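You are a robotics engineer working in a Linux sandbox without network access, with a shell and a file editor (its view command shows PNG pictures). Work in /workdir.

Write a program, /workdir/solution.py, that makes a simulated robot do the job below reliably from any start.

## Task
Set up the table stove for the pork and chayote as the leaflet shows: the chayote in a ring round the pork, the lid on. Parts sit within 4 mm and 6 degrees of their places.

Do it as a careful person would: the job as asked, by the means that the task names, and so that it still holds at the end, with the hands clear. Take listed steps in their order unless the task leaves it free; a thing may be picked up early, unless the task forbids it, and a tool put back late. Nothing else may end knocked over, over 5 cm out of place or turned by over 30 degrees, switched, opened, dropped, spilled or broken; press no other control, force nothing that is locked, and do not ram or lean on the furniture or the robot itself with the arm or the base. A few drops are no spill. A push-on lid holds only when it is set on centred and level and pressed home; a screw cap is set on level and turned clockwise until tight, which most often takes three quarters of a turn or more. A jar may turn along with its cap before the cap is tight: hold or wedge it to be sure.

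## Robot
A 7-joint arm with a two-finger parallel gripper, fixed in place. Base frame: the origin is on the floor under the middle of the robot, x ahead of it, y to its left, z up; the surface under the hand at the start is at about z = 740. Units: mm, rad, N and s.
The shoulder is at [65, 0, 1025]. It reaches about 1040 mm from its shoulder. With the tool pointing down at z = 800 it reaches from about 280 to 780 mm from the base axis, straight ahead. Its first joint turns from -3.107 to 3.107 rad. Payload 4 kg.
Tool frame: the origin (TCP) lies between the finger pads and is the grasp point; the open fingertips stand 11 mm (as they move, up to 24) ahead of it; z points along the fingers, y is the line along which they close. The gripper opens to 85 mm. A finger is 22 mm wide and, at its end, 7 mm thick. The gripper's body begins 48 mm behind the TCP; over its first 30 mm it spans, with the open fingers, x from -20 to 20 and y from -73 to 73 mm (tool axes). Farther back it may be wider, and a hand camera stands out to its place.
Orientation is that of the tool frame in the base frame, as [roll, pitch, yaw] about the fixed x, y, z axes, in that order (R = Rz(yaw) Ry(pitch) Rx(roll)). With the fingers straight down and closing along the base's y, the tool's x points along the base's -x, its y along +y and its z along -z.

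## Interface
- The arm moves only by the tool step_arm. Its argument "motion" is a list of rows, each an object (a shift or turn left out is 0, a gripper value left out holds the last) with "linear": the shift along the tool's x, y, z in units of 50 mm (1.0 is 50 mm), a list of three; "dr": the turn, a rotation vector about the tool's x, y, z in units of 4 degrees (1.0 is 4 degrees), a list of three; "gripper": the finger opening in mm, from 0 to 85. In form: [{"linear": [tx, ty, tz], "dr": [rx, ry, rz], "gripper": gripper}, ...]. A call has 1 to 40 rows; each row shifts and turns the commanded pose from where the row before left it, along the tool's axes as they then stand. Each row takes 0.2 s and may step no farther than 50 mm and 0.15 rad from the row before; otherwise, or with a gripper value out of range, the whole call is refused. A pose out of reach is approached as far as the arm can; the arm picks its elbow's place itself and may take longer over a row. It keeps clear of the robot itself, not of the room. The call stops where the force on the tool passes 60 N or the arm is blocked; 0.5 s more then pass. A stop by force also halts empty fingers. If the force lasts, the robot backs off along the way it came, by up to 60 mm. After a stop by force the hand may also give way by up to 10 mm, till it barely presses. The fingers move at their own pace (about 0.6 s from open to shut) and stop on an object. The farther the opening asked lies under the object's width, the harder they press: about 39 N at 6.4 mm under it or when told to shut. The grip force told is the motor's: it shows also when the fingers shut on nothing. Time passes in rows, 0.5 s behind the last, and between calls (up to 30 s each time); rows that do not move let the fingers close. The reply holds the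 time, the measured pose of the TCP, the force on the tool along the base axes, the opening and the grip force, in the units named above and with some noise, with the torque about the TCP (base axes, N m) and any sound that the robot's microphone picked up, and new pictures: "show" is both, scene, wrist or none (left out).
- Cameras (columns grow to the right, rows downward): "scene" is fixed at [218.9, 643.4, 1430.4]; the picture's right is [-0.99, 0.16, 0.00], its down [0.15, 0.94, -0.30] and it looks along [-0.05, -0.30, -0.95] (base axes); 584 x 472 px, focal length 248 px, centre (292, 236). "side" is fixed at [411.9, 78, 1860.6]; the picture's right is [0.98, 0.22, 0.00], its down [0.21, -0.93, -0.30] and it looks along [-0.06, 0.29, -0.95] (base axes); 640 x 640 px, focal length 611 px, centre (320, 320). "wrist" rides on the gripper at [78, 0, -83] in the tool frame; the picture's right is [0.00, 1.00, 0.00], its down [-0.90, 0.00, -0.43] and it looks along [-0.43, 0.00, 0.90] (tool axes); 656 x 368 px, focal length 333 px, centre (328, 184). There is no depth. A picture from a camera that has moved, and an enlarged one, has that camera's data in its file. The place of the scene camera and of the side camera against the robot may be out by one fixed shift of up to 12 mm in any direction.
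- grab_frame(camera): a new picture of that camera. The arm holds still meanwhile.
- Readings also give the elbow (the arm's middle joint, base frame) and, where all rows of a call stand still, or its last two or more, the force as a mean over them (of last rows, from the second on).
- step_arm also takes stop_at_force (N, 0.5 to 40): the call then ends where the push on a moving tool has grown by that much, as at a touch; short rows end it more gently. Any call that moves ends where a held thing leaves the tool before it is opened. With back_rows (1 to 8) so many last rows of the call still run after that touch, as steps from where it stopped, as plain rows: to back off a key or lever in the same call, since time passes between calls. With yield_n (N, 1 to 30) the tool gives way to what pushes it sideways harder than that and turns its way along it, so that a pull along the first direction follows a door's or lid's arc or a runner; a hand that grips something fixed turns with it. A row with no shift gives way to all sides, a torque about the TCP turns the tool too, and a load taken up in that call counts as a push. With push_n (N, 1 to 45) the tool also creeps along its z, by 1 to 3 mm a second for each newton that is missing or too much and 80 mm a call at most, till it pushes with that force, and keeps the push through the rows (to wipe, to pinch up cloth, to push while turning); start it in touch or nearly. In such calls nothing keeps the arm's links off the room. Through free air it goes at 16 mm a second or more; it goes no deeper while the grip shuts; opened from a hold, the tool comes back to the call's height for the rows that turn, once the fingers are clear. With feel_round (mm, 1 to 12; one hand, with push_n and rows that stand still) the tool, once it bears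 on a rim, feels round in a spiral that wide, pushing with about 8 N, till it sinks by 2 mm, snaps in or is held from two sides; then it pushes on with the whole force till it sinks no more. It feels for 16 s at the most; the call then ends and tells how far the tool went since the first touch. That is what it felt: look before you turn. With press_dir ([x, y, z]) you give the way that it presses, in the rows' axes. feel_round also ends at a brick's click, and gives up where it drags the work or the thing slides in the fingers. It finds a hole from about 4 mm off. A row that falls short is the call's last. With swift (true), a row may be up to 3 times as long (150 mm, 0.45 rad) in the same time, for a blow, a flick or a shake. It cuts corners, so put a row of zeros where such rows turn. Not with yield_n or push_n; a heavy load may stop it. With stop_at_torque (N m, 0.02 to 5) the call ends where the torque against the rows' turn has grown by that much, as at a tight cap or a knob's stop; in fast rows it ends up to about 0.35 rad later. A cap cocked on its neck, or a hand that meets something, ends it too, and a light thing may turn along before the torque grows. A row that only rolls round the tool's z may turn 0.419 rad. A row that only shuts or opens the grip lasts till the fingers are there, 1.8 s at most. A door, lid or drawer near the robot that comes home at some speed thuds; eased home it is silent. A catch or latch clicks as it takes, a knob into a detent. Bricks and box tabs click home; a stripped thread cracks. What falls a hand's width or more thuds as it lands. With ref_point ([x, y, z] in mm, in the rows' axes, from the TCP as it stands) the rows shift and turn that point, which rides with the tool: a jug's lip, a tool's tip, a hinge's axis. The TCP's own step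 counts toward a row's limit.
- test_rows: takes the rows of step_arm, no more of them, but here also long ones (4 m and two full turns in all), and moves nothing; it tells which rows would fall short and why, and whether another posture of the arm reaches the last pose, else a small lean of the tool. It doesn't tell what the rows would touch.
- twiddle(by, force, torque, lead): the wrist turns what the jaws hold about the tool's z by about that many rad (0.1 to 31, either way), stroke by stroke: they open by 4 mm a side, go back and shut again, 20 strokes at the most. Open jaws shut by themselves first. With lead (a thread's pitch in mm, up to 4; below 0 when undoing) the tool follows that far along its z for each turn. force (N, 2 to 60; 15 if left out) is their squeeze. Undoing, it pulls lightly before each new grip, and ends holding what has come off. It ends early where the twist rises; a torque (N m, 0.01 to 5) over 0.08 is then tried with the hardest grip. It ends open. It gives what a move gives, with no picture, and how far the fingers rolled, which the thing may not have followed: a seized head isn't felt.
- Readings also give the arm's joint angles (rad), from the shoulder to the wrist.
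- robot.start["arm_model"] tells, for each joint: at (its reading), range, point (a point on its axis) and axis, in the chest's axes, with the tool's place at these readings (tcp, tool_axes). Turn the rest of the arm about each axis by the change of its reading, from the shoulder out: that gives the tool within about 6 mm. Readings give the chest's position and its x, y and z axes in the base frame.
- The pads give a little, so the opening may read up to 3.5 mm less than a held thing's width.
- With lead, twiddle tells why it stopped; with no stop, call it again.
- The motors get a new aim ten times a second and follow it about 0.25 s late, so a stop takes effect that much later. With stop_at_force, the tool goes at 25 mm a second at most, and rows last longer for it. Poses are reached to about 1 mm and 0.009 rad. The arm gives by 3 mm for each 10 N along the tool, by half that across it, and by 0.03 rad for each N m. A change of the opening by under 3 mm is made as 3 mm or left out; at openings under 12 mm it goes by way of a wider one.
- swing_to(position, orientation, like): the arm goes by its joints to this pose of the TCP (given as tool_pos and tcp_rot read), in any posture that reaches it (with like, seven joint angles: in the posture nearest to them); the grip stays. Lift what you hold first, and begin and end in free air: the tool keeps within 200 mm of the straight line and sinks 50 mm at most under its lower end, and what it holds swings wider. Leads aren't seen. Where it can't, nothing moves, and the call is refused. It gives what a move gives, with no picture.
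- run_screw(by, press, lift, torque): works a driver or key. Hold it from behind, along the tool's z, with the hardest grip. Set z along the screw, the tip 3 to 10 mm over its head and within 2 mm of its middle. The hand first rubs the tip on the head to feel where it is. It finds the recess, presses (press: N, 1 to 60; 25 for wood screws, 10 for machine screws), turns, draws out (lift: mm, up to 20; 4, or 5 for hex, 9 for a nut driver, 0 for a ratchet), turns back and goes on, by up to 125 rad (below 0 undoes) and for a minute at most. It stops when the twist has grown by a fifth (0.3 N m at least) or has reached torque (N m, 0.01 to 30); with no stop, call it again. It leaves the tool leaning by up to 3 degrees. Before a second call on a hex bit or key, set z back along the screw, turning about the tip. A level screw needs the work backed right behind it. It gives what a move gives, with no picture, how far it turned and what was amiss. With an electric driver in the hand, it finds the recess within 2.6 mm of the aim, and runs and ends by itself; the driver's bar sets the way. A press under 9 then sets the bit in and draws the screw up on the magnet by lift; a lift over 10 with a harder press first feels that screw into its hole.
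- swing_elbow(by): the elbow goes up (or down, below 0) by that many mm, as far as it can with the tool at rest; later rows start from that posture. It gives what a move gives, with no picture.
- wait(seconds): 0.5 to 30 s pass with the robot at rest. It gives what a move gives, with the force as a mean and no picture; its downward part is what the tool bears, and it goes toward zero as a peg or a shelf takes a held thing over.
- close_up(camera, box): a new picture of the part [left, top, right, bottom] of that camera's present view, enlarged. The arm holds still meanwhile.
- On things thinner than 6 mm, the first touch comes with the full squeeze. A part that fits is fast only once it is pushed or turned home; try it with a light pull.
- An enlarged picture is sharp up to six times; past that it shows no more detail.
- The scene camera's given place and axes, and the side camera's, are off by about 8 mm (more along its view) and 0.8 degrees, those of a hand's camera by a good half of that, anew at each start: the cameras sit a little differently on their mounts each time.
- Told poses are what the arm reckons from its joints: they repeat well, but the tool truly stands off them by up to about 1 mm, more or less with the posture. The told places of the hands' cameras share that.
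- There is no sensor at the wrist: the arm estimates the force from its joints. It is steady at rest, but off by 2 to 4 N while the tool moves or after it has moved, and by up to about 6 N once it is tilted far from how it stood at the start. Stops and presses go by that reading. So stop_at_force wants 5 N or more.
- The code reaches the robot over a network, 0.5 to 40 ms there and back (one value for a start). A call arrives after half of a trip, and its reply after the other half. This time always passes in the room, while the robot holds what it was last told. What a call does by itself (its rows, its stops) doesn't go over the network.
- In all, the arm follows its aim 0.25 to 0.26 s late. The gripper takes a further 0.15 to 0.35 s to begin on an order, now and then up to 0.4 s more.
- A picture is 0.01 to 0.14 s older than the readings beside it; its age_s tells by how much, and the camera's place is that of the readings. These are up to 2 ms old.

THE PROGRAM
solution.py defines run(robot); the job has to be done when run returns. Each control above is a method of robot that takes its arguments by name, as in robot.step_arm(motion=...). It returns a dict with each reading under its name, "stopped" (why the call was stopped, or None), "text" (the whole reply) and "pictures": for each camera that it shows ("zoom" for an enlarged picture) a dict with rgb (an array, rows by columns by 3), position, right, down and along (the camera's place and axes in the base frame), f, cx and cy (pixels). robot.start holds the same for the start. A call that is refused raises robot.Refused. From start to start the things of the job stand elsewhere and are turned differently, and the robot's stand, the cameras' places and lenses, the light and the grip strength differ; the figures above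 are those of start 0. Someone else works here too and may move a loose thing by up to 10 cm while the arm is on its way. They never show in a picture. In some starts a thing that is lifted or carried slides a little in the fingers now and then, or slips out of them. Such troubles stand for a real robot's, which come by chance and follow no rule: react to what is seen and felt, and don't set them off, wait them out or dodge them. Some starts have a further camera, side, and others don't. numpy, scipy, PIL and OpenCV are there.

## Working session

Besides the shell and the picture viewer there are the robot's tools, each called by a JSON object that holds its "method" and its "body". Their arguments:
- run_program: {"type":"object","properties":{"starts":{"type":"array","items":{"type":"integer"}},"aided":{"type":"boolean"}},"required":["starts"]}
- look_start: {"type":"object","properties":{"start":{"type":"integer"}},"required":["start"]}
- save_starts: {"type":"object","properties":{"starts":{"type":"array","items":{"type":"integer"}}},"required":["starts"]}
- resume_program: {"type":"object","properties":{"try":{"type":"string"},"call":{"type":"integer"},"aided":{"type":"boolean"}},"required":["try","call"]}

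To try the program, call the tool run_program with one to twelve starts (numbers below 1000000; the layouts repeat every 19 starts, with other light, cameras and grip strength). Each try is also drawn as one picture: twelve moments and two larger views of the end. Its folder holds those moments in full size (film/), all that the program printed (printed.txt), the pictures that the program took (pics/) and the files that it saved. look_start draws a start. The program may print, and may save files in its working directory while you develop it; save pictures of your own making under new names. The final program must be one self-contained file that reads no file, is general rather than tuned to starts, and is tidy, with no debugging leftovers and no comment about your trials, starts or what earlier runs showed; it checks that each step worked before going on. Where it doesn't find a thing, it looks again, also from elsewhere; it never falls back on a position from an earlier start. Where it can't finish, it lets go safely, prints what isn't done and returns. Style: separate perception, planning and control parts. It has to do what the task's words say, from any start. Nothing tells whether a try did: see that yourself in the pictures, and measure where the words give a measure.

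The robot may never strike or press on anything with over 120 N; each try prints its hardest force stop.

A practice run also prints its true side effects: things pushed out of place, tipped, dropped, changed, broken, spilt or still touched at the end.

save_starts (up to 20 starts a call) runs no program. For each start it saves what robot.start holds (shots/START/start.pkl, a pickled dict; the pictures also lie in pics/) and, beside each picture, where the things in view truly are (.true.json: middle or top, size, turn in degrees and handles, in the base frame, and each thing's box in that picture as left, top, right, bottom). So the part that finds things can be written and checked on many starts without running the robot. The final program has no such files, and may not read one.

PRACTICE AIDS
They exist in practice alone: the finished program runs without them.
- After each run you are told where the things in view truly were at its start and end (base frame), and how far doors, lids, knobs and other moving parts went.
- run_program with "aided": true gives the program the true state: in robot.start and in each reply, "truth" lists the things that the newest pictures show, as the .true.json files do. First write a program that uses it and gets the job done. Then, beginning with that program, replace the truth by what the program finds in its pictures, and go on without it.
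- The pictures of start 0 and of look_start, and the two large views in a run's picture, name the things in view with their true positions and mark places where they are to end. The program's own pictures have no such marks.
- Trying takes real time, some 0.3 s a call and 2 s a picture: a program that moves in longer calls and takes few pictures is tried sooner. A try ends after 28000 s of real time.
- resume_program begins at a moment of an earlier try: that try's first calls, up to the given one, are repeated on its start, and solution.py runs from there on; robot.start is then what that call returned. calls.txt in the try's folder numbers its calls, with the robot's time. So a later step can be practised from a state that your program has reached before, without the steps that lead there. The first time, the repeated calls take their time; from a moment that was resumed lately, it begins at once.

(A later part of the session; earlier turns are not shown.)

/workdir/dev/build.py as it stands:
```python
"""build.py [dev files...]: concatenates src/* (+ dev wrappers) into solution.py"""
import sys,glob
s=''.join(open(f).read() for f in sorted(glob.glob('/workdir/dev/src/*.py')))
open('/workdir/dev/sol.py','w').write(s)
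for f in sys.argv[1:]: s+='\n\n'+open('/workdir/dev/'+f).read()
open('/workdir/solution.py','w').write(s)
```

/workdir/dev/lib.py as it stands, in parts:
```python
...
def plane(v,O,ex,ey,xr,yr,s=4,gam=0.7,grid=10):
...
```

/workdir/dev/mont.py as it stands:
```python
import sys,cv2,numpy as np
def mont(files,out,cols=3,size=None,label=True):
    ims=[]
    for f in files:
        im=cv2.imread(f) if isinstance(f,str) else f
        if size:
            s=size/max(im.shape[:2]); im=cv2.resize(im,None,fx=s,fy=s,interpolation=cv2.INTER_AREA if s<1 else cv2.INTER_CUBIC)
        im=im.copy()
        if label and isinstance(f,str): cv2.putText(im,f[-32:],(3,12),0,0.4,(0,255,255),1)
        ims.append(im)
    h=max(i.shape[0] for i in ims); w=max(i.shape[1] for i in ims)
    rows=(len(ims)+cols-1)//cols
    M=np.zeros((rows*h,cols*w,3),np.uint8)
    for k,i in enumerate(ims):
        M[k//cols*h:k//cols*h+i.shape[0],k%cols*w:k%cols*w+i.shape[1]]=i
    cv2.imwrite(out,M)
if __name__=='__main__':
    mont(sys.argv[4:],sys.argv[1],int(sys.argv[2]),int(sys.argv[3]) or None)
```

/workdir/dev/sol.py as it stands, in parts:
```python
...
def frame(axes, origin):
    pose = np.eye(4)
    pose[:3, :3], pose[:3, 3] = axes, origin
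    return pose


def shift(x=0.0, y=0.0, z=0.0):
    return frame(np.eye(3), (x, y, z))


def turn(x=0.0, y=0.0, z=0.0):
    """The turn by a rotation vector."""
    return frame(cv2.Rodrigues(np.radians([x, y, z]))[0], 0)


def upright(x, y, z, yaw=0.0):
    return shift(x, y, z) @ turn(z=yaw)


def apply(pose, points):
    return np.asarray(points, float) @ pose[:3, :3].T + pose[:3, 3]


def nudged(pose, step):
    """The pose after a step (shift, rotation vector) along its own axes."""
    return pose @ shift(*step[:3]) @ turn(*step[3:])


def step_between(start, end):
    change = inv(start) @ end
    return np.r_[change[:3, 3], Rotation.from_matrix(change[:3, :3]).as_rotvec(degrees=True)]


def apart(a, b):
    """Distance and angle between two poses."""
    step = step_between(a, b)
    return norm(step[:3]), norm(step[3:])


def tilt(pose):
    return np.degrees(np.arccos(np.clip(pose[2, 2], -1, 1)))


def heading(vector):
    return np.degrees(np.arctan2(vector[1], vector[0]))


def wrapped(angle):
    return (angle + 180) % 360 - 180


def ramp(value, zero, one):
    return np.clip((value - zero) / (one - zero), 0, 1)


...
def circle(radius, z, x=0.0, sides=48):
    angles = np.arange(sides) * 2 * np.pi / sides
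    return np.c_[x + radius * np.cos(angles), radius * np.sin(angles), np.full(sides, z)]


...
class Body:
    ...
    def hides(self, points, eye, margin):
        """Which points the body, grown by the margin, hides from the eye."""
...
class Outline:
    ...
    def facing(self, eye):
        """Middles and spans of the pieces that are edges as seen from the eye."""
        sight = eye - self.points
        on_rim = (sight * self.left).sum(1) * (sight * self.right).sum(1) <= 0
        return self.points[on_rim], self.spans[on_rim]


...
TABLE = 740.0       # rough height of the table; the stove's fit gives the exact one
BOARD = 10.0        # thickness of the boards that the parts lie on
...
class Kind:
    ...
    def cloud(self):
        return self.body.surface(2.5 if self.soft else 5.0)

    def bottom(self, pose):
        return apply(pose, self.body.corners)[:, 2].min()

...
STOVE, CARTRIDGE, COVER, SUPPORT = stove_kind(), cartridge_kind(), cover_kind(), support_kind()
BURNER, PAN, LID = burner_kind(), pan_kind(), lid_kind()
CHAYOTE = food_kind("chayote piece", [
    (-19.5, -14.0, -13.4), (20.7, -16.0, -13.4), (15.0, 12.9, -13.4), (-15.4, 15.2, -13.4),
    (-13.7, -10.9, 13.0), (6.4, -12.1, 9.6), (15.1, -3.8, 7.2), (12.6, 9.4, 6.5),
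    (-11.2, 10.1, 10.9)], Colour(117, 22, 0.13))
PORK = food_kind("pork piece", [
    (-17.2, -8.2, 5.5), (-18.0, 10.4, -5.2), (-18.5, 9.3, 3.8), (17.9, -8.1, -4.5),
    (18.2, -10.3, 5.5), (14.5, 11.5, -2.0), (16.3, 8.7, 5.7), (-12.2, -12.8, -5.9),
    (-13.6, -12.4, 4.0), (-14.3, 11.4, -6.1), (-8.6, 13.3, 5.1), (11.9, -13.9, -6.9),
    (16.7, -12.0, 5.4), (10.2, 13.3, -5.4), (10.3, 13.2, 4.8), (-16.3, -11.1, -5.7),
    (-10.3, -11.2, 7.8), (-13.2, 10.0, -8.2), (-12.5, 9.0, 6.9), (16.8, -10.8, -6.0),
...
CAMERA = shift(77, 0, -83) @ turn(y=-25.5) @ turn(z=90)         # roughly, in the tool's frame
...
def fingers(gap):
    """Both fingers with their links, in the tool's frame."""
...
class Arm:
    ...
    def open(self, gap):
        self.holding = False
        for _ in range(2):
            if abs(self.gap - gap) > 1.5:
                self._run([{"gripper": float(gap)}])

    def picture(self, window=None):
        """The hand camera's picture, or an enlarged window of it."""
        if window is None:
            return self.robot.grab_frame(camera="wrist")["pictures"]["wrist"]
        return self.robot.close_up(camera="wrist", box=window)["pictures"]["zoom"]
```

```bash
cd /workdir/dev; cat > src/3_perception.py <<'E'
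# ======================================================================================
# Perception
# ======================================================================================

FAIR_FIT = 0.5                              # share of an outline that has to be found
FAR, NEAR = (9, 6, 4, 2.5, 1.5, 1), (3, 2, 1.2, 0.8)    # how far edges are sought, pass by pass


@dataclass(eq=False)
class Thing:
    kind: Kind
    pose: np.ndarray
    placed: bool = False
    failed_grasps: list = field(default_factory=list)

    @property
    def origin(self):
        return self.pose[:3, 3]

    @property
    def corners(self):
        return apply(self.pose, self.kind.body.corners)

    def distance(self, points):
        return self.kind.body.distance(apply(inv(self.pose), points))


@dataclass
class Calibration:
    """What the camera's data do not tell: its true seat on the hand and its colour cast."""
    seat: np.ndarray = field(default_factory=lambda: shift(*CAMERA[:3, :3].T @ CAMERA[:3, 3]))
    gains: np.ndarray = field(default_factory=lambda: np.ones(3))

    def balance(self, views):
        """Takes the commonest of the greyish colours for grey."""
        pixels = np.vstack([view.rgb[::4, ::4].reshape(-1, 3) for view in views])
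        logs = np.log(pixels[(pixels.min(1) > 70) & (pixels.max(1) < 245)].astype(float))
        tints, cast = logs - logs.mean(1, keepdims=True), np.zeros(3)
        for radius in (0.2, 0.14, 0.1, 0.07):
            greyish = tints[norm(tints - cast, axis=1) < radius]
            cast = np.median(greyish, axis=0) if len(greyish) else cast
        self.gains = np.exp(cast.min() - cast)


class View:
    """A picture of the hand camera, with the hand as it stood."""

    def __init__(self, picture, tool, gap, calibration):
        self.rgb, self.tool, self.calibration = np.asarray(picture["rgb"]), tool, calibration
        self.fingers = fingers(round(np.clip(gap, 0, 85)))
        axes = np.array([picture["right"], picture["down"], picture["along"]]).T
        self.anchor = frame(Rotation.from_matrix(axes).as_matrix(), tool[:3, 3])
        self.focal, self.centre = picture["f"], np.array([picture["cx"], picture["cy"]]) - 0.5
        self.size = np.array(self.rgb.shape[1::-1])
        self._blurred = {}

    @property
    def camera(self):
        return self.anchor @ self.calibration.seat

    @property
    def eye(self):
        return self.camera[:3, 3]

    def project(self, points):
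        local = apply(inv(self.camera), points)
        return local[..., :2] / np.maximum(local[..., 2:], 1) * self.focal + self.centre

    def scale(self, point):
        """Pixels per mm at the point."""
        return self.focal / max(30, apply(inv(self.camera), point)[2])

    def frames(self, points):
        pixels = self.project(points)
        return ((pixels > 3) & (pixels < self.size - 4)).all(-1)

    def sees(self, points, things=()):
        seen = self.frames(points)
        for body, pose in [(self.fingers, self.tool)] + [(t.kind.body, t.pose) for t in things]:
            back = inv(pose)
            seen[seen] = ~body.hides(apply(back, points[seen]), apply(back, self.eye), 0.5)
        return seen

    def lab(self, blur):
        if blur not in self._blurred:
            balanced = (self.rgb * self.calibration.gains / 255).astype(np.float32)
            self._blurred[blur] = cv2.GaussianBlur(cv2.cvtColor(balanced, cv2.COLOR_RGB2Lab), (0, 0), blur)
        return self._blurred[blur]

    def likeness(self, colour):
        """0 to 1 for each pixel."""
        light, a, b = np.moveaxis(self.lab(0.8), 2, 0)
        off = abs(wrapped(np.degrees(np.arctan2(b, a)) - colour.hue))
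        strength = np.hypot(a, b) / (light + 16) / colour.strength
        return ramp(off, colour.leeway + 4, colour.leeway - 4) * ramp(strength, 0.75, 1.25)

    @cached_property
    def unobstructed(self):
        mask = np.ones(self.rgb.shape[:2], np.float32)
        for hull in self.fingers.hulls:
            pixels = self.project(apply(self.tool, hull.points)).astype(np.int32)
            cv2.fillConvexPoly(mask, cv2.convexHull(pixels), 0)
        return cv2.erode(mask, np.ones((11, 11)), borderType=cv2.BORDER_CONSTANT, borderValue=0)


def sample(image, pixels, border=cv2.BORDER_REPLICATE):
    return cv2.remap(image, pixels.astype(np.float32), None, cv2.INTER_LINEAR, borderMode=border)


class EdgeMatch:
    """For each visible piece of a part's outline, the likeliest edge near it in one view."""

    def __init__(self, view, points, spans, pose, reach):
        self.view, self.points = view, points
        pixels = view.project(apply(pose, points))
        along = view.project(apply(pose, points + spans)) - pixels
        self.scale = view.scale(apply(pose, points.mean(0)))
        self.lengths = norm(along, axis=1) / self.scale
        along /= norm(along, axis=1, keepdims=True) + 1e-9
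        self.normals = along[:, ::-1] * (-1, 1)

        window = max(2.0, reach * self.scale)
        blur = 0.8 if window < 7 else 1.6 if window < 18 else 3.2
        stride = blur / 1.6
        offsets = stride * np.arange(-int(2 * window / stride) - 2, int(2 * window / stride) + 3)
        across = pixels[:, None] + self.normals[:, None] * offsets[:, None]
        profiles = np.mean([sample(view.lab(blur), across + along[:, None] * blur * k)
                            for k in (-3, -1, 1, 3)], axis=0) * (0.6, 1, 1)
        slopes = norm(profiles[:, 2:] - profiles[:, :-2], axis=2)
        before, at, after = slopes[:, :-2], slopes[:, 1:-1], slopes[:, 2:]
        merit = ((at > before) & (at >= after)) * np.sqrt(at) * np.exp(-0.5 * (offsets[2:-2] / window) ** 2)
        best = np.arange(len(points)), merit.argmax(1)
        bend = np.minimum(before[best] - 2 * at[best] + after[best], -1e-6)
        found = offsets[2:-2][best[1]] + stride * np.clip((before[best] - after[best]) / (2 * bend), -1, 1)
        self.edges = pixels + self.normals * found[:, None]
        self.trust = ramp(at[best], 0.5, 2.5) * (merit[best] > 0)

    def misses(self, pose):
        pixels = self.view.project(apply(pose, self.points))
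        return ((pixels - self.edges) * self.normals).sum(1) / self.scale

    def jacobian(self, pose):
        """How the misses change with a step of the part, and with one of the camera."""
        relative = inv(self.view.camera) @ pose
        local = apply(relative, self.points)
        pull = np.c_[self.normals, -(self.normals * local[:, :2]).sum(1) / local[:, 2]]
        pull *= self.view.focal / self.scale / local[:, 2:]
        own = pull @ relative[:3, :3]
        return np.c_[own, np.radians(np.cross(self.points, own)), -pull, -np.radians(np.cross(local, pull))]

    def found_length(self, pose):
        tolerance = max(0.6, 1.0 / self.scale)
        return self.lengths @ (self.trust * ramp(abs(self.misses(pose)), 1.5 * tolerance, 0.5 * tolerance))


def match_edges(kind, pose, views, reach, others):
    matches = []
    for view in views:
        eye = apply(inv(pose), view.eye)
        points, spans = kind.outline.facing(eye)
        seen = view.sees(apply(pose, points), others)
        seen[seen] = ~kind.body.hides(points[seen], eye, -0.6)
        if seen.sum() >= 6:
            matches.append(EdgeMatch(view, points[seen], spans[seen], pose, reach))
    return matches


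def fit(kind, guess, views, reaches=NEAR, others=(), spread=(20, 20, 10, 8, 8, 20), calibrate=False):
    """Moves the part's outline onto the views' edges; returns the pose and the share found.

    The spread tells how far the guess may be off. With calibrate, the camera's seat is fitted too.
    """
    calibration, first_seat = views[0].calibration, views[0].calibration.seat
    spread = np.r_[spread, np.repeat((6, 0.8) if calibrate else (1e-4, 1e-4), 3)]
    if kind.spin_axis is not None:
        spread[3 + kind.spin_axis] = 1e-4
    others = [thing for thing in others if thing.distance(guess[:3, 3]) < 170]
    pose, matches = guess, []
    for reach in reaches:
        matches = match_edges(kind, pose, views, reach, others)
        for _ in range(4):
            normal = np.diag(spread ** -2.0)
            slope = normal @ np.r_[step_between(guess, pose), step_between(first_seat, calibration.seat)]
            for match in matches:
                misses, jacobian = match.misses(pose), match.jacobian(pose)
                noise = max(0.4 * reach, 0.5 / match.scale)
                weights = match.trust * match.lengths / 10 / (noise ** 2 + misses ** 2)
                normal += jacobian.T * weights @ jacobian
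                slope += jacobian.T @ (weights * misses)
            step = -np.linalg.solve(normal, slope)
            pose = nudged(pose, step[:6])
            if calibrate:
                calibration.seat = nudged(calibration.seat, step[6:])
    visible = sum(match.lengths.sum() for match in matches)
    return pose, sum(match.found_length(pose) for match in matches) / (visible + 10)


def colour_share(kind, pose, views):
    """How much of the part shows its colour; 1 for a part that has none of its own."""
    if kind.colour is None:
        return 1.0
    points = apply(pose, 0.6 * kind.body.corners if kind.soft else kind.paint)
    shares = [sample(view.likeness(kind.colour), view.project(points[seen])[None])[0]
              for view in views for seen in [view.sees(points)] if seen.any()]
    return np.concatenate(shares).mean() if shares else 0.0


class TopView:
    """The views laid onto a level plane."""
    CELL = 3.0

    def __init__(self, views, middle, radius, height):
        steps = np.arange(-radius, radius, self.CELL)
        x, y = np.meshgrid(middle[0] + steps, middle[1] + steps)
        self.points = np.dstack([x, y, np.full(x.shape, height)])
        self.views, self.pixels = views, [view.project(self.points) for view in views]
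        self.weights = []
        for view, pixels in zip(views, self.pixels):
            steepness = (view.eye[2] - height) / norm(self.points - view.eye, axis=2)
            self.weights.append(sample(view.unobstructed, pixels, cv2.BORDER_CONSTANT) * steepness ** 8)

    def _blend(self, maps):
        total = sum(weight * image for weight, image in zip(self.weights, maps))
        return total / (sum(self.weights) + 1e-3)

    def likeness(self, colour):
        return self._blend([sample(view.likeness(colour), pixels)
                            for view, pixels in zip(self.views, self.pixels)]).astype(np.float32)

    def edges(self):
        """Edges as complex numbers whose angle is twice their normal's."""
        maps = []
        for view, pixels in zip(self.views, self.pixels):
            dy, dx = np.gradient(sample(view.lab(0.8), pixels), axis=(0, 1))
            maps.append(((dx + 1j * dy) ** 2).sum(2) / ((dx ** 2 + dy ** 2).sum(2) + 16))
        return self._blend(maps)


def peaks(score, spacing, count):
    """Indices of the highest local maxima."""
    rows, columns = np.nonzero((score == ndimage.maximum_filter(score, spacing)) & (score > 0.05))
    order = np.argsort(-score[rows, columns])[:count]
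    return list(zip(rows[order], columns[order]))


def rough_poses(kind, views, middle, radius, floor):
    """Where the part's outline and colour, as seen from above, agree best with the views."""
    lift = floor - kind.bottom(np.eye(4))
    top = TopView(views, middle, radius, lift + kind.face)
    eye = np.array([0, 0, 3000.0])
    points, spans = kind.outline.facing(eye)
    seen = ~kind.body.hides(points, eye, -0.6)
    points, along = points[seen], spans[seen, 0] + 1j * spans[seen, 1]
    normals = -along ** 2 / (abs(along) + 1e-9) / abs(along).sum()
    edges = top.edges()
    likeness = top.likeness(kind.colour) if kind.colour else None
    half = int(1.3 * norm(points[:, :2], axis=1).max() / top.CELL) + 4

    def agreement(image, spots, weights, yaw):
        kernel = np.zeros((2 * half + 1, 2 * half + 1), np.float32)
        x, y, _ = np.round(apply(turn(z=yaw), spots) / top.CELL).astype(int).T + half
        np.add.at(kernel, (y, x), weights)
        return cv2.filter2D(image.astype(np.float32), -1, cv2.GaussianBlur(kernel, (0, 0), 0.8),
                            borderType=cv2.BORDER_CONSTANT)

    best, best_yaw = np.zeros(edges.shape), np.zeros(edges.shape)
    for yaw in np.arange(0, kind.period, 4):
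        turned = normals * np.exp(2j * np.radians(yaw))
        score = (agreement(edges.real, points, turned.real, yaw)
                 + agreement(edges.imag, points, turned.imag, yaw))
        if kind.colour:
            weights = np.r_[np.full(len(kind.paint), 0.6 / len(kind.paint)),
                            np.full(len(points), -0.4 / len(points))]
            score += agreement(likeness, np.vstack([kind.paint, 1.3 * points]), weights, yaw)
        best_yaw[score > best], best = yaw, np.maximum(best, score)
    return [upright(*top.points[cell][:2], lift, best_yaw[cell]) for cell in peaks(best, 15, 6)]


def best_fit(kind, guesses, views, others):
    fits = [fit(kind, guess, views, FAR, others) for guess in guesses]
    fits = [(pose, share * ramp(colour_share(kind, pose, views), 0.1, 0.4)) for pose, share in fits]
    return max(fits, key=lambda result: result[1], default=(None, 0.0))


def is_free(kind, pose, others):
    """Whether the part could lie there beside the other things."""
    core = apply(pose, 0.6 * kind.cloud[::40] + 0.4 * kind.cloud.mean(0))
    return all((thing.distance(core) < -2).mean() < 0.15 for thing in others)


def find_part(kind, views, middle, radius, floors, others):
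    """A rough pose of a rigid part, or None."""
    guesses = [pose for floor in floors for pose in rough_poses(kind, views, middle, radius, floor)
               if is_free(kind, pose, others)]
    pose, share = best_fit(kind, guesses, views, others)
    return pose if share > 0.8 * FAIR_FIT else None


def food_spots(kind, views, middle, radius, floor):
    """Middles of the patches that have a food's colour and about its size."""
    top = TopView(views, middle, radius, floor + 12)
    likeness = top.likeness(kind.colour)
    score = cv2.GaussianBlur(likeness, (0, 0), 3) - cv2.GaussianBlur(likeness, (0, 0), 14)
    return [top.points[cell] for cell in peaks(score, 9, 24) if score[cell] > 0.3]


class Silhouettes:
    """A food's patches of colour in some close views, as maps of the distance from their borders."""

    def __init__(self, kind, views, middle):
        self.kind, self.views, self.maps = kind, views, []
        for view in views:
            mask = (view.likeness(kind.colour) > 0.5).astype(np.uint8)
            mask = cv2.morphologyEx(mask, cv2.MORPH_CLOSE, np.ones((5, 5)))
            holes, _ = ndimage.label(mask == 0)
            mask[np.bincount(holes.ravel())[holes] < 120 * view.scale(middle) ** 2] = 1
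            mask = cv2.morphologyEx(mask, cv2.MORPH_OPEN, np.ones((5, 5)))
            distance = (cv2.distanceTransform(1 - mask, cv2.DIST_L2, 5)
                        - cv2.distanceTransform(mask, cv2.DIST_L2, 5))
            distance = cv2.GaussianBlur(np.clip(distance, -200, 200), (0, 0), 1.5)
            dy, dx = np.gradient(distance)
            self.maps.append(np.dstack([distance / np.float32(view.scale(middle)), dx, dy]))

    def settle(self, rotations, origin):
        """Fits a piece from each of many orientations at once; returns the poses, best first."""
        origins = np.tile(origin, (len(rotations), 1))
        directions = circle(1, 0, sides=14)[:, :2]
        for softness in (8, 6, 4, 3, 2, 2, 1.5, 1.5):
            corners = self.kind.body.corners @ rotations.transpose(0, 2, 1)
            normal, slope = np.diag([1, 1, 1, 60 * softness, 60 * softness, 30 * softness]), 0
            cost = length = 0
            for view, distances in zip(self.views, self.maps):
                outermost = (view.project(corners + origins[:, None]) @ directions.T).argmax(1)
                a = np.take_along_axis(corners, outermost[..., None], 1)
                sides = np.roll(a, 1, axis=1) - a
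                rim = np.concatenate([a + t * sides for t in (0.1, 0.5, 0.9)], axis=1)
                lengths = np.tile(norm(sides @ view.camera[:3, :2], axis=2), 3)
                found = sample(distances, view.project(rim + origins[:, None]))
                misses, pull = found[..., 0], found[..., 1:] @ view.camera[:3, :2].T
                jacobian = np.concatenate([pull, np.cross(rim, pull)], axis=2)
                weights = lengths / (1 + (misses / softness) ** 2)
                weighted = (jacobian * weights[..., None]).transpose(0, 2, 1)
                normal, slope = normal + weighted @ jacobian, slope + weighted @ misses[..., None]
                cost, length = cost + (weights * misses ** 2).sum(1), length + lengths.sum(1)
            steps = -np.linalg.solve(normal, slope)[..., 0]
            origins = origins + steps[:, :3]
            rotations = Rotation.from_rotvec(steps[:, 3:]).as_matrix() @ rotations
        return [frame(rotations[k], origins[k]) for k in np.argsort(cost / length)]


def distinct(poses, count):
    kept = []
    for pose in poses:
        if len(kept) < count and all(apart(pose, other)[1] > 12 for other in kept):
            kept.append(pose)
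    return kept


LEVEL_TURNS = np.array([turn(z=yaw)[:3, :3] for yaw in range(0, 360, 15)])
ALL_TURNS = Rotation.random(500, random_state=0).as_matrix()


def find_food(kind, views, spot, others):
    """The pose of the piece at the spot, however it lies, and the share of its outline found."""
    silhouettes = Silhouettes(kind, views, spot)
    pose, share = None, 0.0
    for turns, count, handicap in ((LEVEL_TURNS, 4, 0.0), (ALL_TURNS, 8, 0.03)):
        for guess in distinct(silhouettes.settle(turns, spot), count):
            candidate, found = fit(kind, guess, views, NEAR, others)
            found *= ramp(colour_share(kind, candidate, views), 0.3, 0.6)
            found -= handicap * (tilt(candidate) > 60)
            if found > share and is_free(kind, candidate, others):
                pose, share = candidate, found
        if share > 0.8 and tilt(pose) < 5:
            break
    return pose, share


E
cat > off.py <<'E'
"""offline helpers"""
import glob,time,pickle
from sol import *
from mont import mont
np.set_printoptions(suppress=True,precision=1,linewidth=190)
KN={'table stove':(STOVE,(0,-7,44)),'gas cartridge':(CARTRIDGE,(0,0,0)),'cartridge cover':(COVER,(0,0,32)),'stove pan support':(SUPPORT,(0,0,21)),'brass burner head':(BURNER,(0,0,8)),'small deep pan':(PAN,(0,-67.5,31)),'raw chayote piece':(CHAYOTE,(0,0,0)),'pork collar piece':(PORK,(0,0,0))}
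def terr(kind,pose,truth):
    c=[(norm(apply(pose,KN[t['name']][1])-t['centre']),i) for i,t in enumerate(truth) if t['name'] in KN and KN[t['name']][0] is kind]
    if not c: return 'no truth'
    t=truth[min(c)[1]]; d=apply(pose,KN[t['name']][1])-t['centre']; p=kind.period
    return 'd=%s yaw %.1f tilt %.0f/%d'%(d.round(1),(heading(pose[:,0])-t['yaw']+p/2)%p-p/2,tilt(pose),t['tilt'])
def load(pat):
    L=pickle.load(open(sorted(glob.glob(f'/workdir/runs/{pat}'))[-1]+'/log.pkl','rb')); cal=Calibration(); V=[]
    for n,e in enumerate(L):
        for k,p in e['pictures'].items():
            v=View(dict(p,rgb=cv2.imdecode(p['rgb'],1)),e['tool'],e['gap'],cal); v.tag=e['tag']; v.n=n; v.e=e; V.append(v)
    return L,V,cal
def draw(v,items,crop=None):
    im=v.rgb[...,::-1].copy(); s=1; lo=np.zeros(2)
    if crop:
        u=v.project(apply(items[0][1],items[0][0].body.corners)); u=np.clip(u,0,v.size); lo=u.min(0)-15; s=crop/((u.max(0)+15-lo).max())
        im=cv2.warpAffine(im,np.array([[s,0,-lo[0]*s],[0,s,-lo[1]*s]]),(crop,crop),flags=cv2.INTER_CUBIC)
    for kind,pose in items:
        eye=apply(inv(pose),v.eye); P,_=kind.outline.facing(eye); P=P[~kind.body.hides(P,eye,-.6)]
        for p in (v.project(apply(pose,P))-lo)*s:
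            if abs(p).max()<5000: cv2.circle(im,(int(round(p[0])),int(round(p[1]))),1 if crop else 0,(0,0,255),-1)
    return im
E
cat > t1.py <<'E'
from off import *
import sys
for pat in sys.argv[1:]:
    L,V,cal=load(pat); T=L[0]['truth']; S=[v for v in V if v.tag=='sweep']; cal.balance(S); print(pat,cal.gains*100)
    mid=np.array([300,200,0]); things=[]
    for kind in (STOVE,PAN,COVER,LID,SUPPORT,CARTRIDGE,BURNER):
        t0=time.time(); G=[g for g in rough_poses(kind,S,mid,850,TABLE+(kind is not STOVE)*BOARD) if is_free(kind,g,things)]; t1=time.time()
        R=[best_fit(kind,[g],S,things) for g in G]; pose,q=max(R,key=lambda r:r[1])
        print(kind.name,[round(float(r[1]),2) for r in R],terr(kind,pose,T),'%.1f %.1f s'%(t1-t0,time.time()-t1))
        if kind is STOVE:
            C=[v for v in V if v.tag=='calib']; pose,q=fit(kind,pose,C,FAR+NEAR,calibrate=True,spread=(20,20,3,.2,.2,20)); print(' cal',q,step_between(Calibration().seat,cal.seat).round(2).tolist(),terr(kind,pose,T))
        things.append(Thing(kind,pose))
    for i,kind in ((1,CARTRIDGE),(2,COVER),(3,SUPPORT),(4,BURNER),(5,PAN)):
        th=[t for t in things if t.kind is kind][0]; W=[v for v in V if v.tag=='look%d'%i]; o=[t for t in things if t is not th]
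        R=[best_fit(kind,[th.pose@turn(z=y)],W,o) for y in kind.lookalikes]; th.pose,q=max(R,key=lambda r:r[1]); print(' close',kind.name,[round(float(r[1]),2) for r in R],terr(kind,th.pose,T))
    for kind in (CHAYOTE,PORK):
        sp=food_spots(kind,S,mid,850,TABLE+BOARD); print(kind.name,len(sp),[int(min(norm(s[:2]-t['centre'][:2]) for t in T)) for s in sp])
        for i in (6,9,12,14):
            W=[v for v in V if v.tag=='look%d'%i]
            for s in sp:
                if norm(s[:2]-T[i]['centre'][:2])<56 and all(norm(t.origin-s)>15 for t in things):
                    t0=time.time(); pose,q=find_food(kind,W,s,things); print('  ',round(q,2),terr(kind,pose,T),'%.1f s'%(time.time()-t0)); things.append(Thing(kind,pose))
    mont([draw(v,[(t.kind,t.pose) for t in things]) for v in S[1:7:2]+[v for v in V if v.tag=='look12']],'/tmp/%s.png'%pat[-2:],3,520)
E
python build.py; python t1.py 012_start22 012_start33; python mont.py /tmp/a.png 1 0 /tmp/22.png /tmp/33.png
```

```text
012_start22 [ 92.8  95.6 100. ]
stove [0.86, 0.71, 0.67, 0.72, 0.22, 0.19] d=[-0.  -1.   2.6] yaw -0.3 tilt 0/0 2.7 0.6 s
 cal 0.9076409286914648 [0.26, -4.15, 3.07, -0.38, -0.11, 0.18] d=[ 0.8 -0.1 -1.8] yaw -0.4 tilt 0/0
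pan [0.65, 0.22, 0.21] d=[ 2.4 -0.9 -0.9] yaw -0.5 tilt 2/0 1.9 0.3 s
cartridge cover [0.79] d=[ 0.4 -0.4 -0.8] yaw 0.1 tilt 3/4 3.9 0.1 s
lid [0.86, 0.22, 0.12, 0.17] no truth 0.3 0.2 s
pan support [0.6, 0.22, 0.18, 0.18, 0.16, 0.17] d=[ 0.7 -0.1 -3.2] yaw 2.2 tilt 2/0 0.8 0.5 s
gas cartridge [0.82, 0.65, 0.35, 0.31, 0.0] d=[ 0.8 -0.1 -0.8] yaw -0.3 tilt 0/2 2.9 0.6 s
burner head [0.53, 0.0, 0.0, 0.0, 0.0] d=[ 0.5  0.3 -5. ] yaw -0.1 tilt 10/17 0.3 0.3 s
 close gas cartridge [0.8, 0.0] d=[0.7 0.  0.2] yaw -0.6 tilt 0/2
 close cartridge cover [0.79, 0.75] d=[ 0.4 -0.3 -0.2] yaw -0.0 tilt 4/4
 close pan support [0.58, 0.37, 0.31, 0.32, 0.31, 0.31, 0.31, 0.32, 0.58] d=[ 0.4 -0.  -0.3] yaw 0.4 tilt 0/0
 close burner head [0.85] d=[ 0.3 -0.3 -0.3] yaw 0.4 tilt 18/17
 close pan [0.72] d=[ 1.1 -0.1 -1.6] yaw -0.4 tilt 1/0
chayote piece 8 [4, 1, 2, 1, 2, 4, 7, 376]
   0.88 d=[0.5 0.4 0.2] yaw -0.0 tilt 1/0 0.2 s
   0.89 d=[ 0.4 -0.4  0.1] yaw -0.5 tilt 2/0 0.2 s
   0.86 d=[ 0.7 -0.   0.2] yaw -1.2 tilt 2/0 0.2 s
   0.87 d=[1.  0.3 0.1] yaw -0.6 tilt 0/0 0.2 s
   0.88 d=[-0.  -0.   0.3] yaw -0.9 tilt 1/0 0.2 s
pork piece 4 [7, 144, 134, 366]
   0.91 d=[ 1.1 -0.3 -0.7] yaw 0.7 tilt 4/0 0.2 s
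012_start33 [ 91.9  93.9 100. ]
stove [0.7, 0.56, 0.6, 0.65, 0.26, 0.05] d=[ 2.9  1.1 -7.7] yaw 0.5 tilt 1/0 2.5 0.5 s
 cal 0.9465598871669062 [-3.43, 2.55, -5.94, -0.04, 0.24, -0.04] d=[ 0.3 -1.4 -0.7] yaw 0.6 tilt 0/0
pan [0.22, 0.64, 0.17, 0.22, 0.21, 0.28] d=[ 0.7  0.1 -1.9] yaw -0.4 tilt 0/0 1.9 0.5 s
cartridge cover [0.64] d=[-1.4 -0.5  1.2] yaw -0.4 tilt 5/4 4.0 0.1 s
lid [0.72, 0.18, 0.23, 0.12, 0.21] no truth 0.3 0.3 s
pan support [0.61, 0.18, 0.22, 0.22, 0.19, 0.21] d=[-0.7 -1.5  0.4] yaw 0.3 tilt 1/0 0.8 0.6 s
gas cartridge [0.72, 0.4, 0.29, 0.0, 0.0, 0.0] d=[-0.2 -1.8  0.1] yaw -0.6 tilt 1/2 2.9 0.5 s
burner head [0.57, 0.0, 0.0] d=[-1.6 -0.1 -0.2] yaw 0.2 tilt 8/0 0.3 0.2 s
 close gas cartridge [0.73, 0.0] d=[-0.1 -0.9  0.1] yaw -0.1 tilt 0/2
 close cartridge cover [0.86, 0.8] d=[-1.3 -0.1 -0.1] yaw -0.2 tilt 5/4
 close pan support [0.61, 0.39, 0.34, 0.32, 0.33, 0.33, 0.34, 0.34, 0.39] d=[-0.7 -0.7  0.8] yaw 0.3 tilt 0/0
 close burner head [0.77] d=[-1.1 -0.6  0.1] yaw -0.0 tilt 0/0
 close pan [0.7] d=[ 1.  -0.8 -1. ] yaw -0.1 tilt 1/0
chayote piece 8 [1, 2, 1, 0, 4, 4, 3, 2]
   0.82 d=[-0.2 -0.9  0.9] yaw -0.4 tilt 0/0 0.2 s
   0.79 d=[-0.4 -1.   1.1] yaw 0.0 tilt 1/0 0.5 s
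   0.79 d=[-0.7 -1.4  0.9] yaw -0.8 tilt 0/0 0.6 s
   0.81 d=[ 0.1 -0.4  1.1] yaw -0.4 tilt 1/0 0.2 s
   0.77 d=[-1.1 -0.6  0.9] yaw -0.2 tilt 1/0 0.6 s
   0.81 d=[-0.9 -1.6  0.8] yaw -1.1 tilt 2/0 0.2 s
pork piece 7 [1, 1, 49, 367, 261, 202, 193]
   0.82 d=[0.2 0.  0.3] yaw 0.5 tilt 6/0 0.6 s
   0.86 d=[ 34.4 -34.3   0.7] yaw 16.2 tilt 7/0 0.6 s
```

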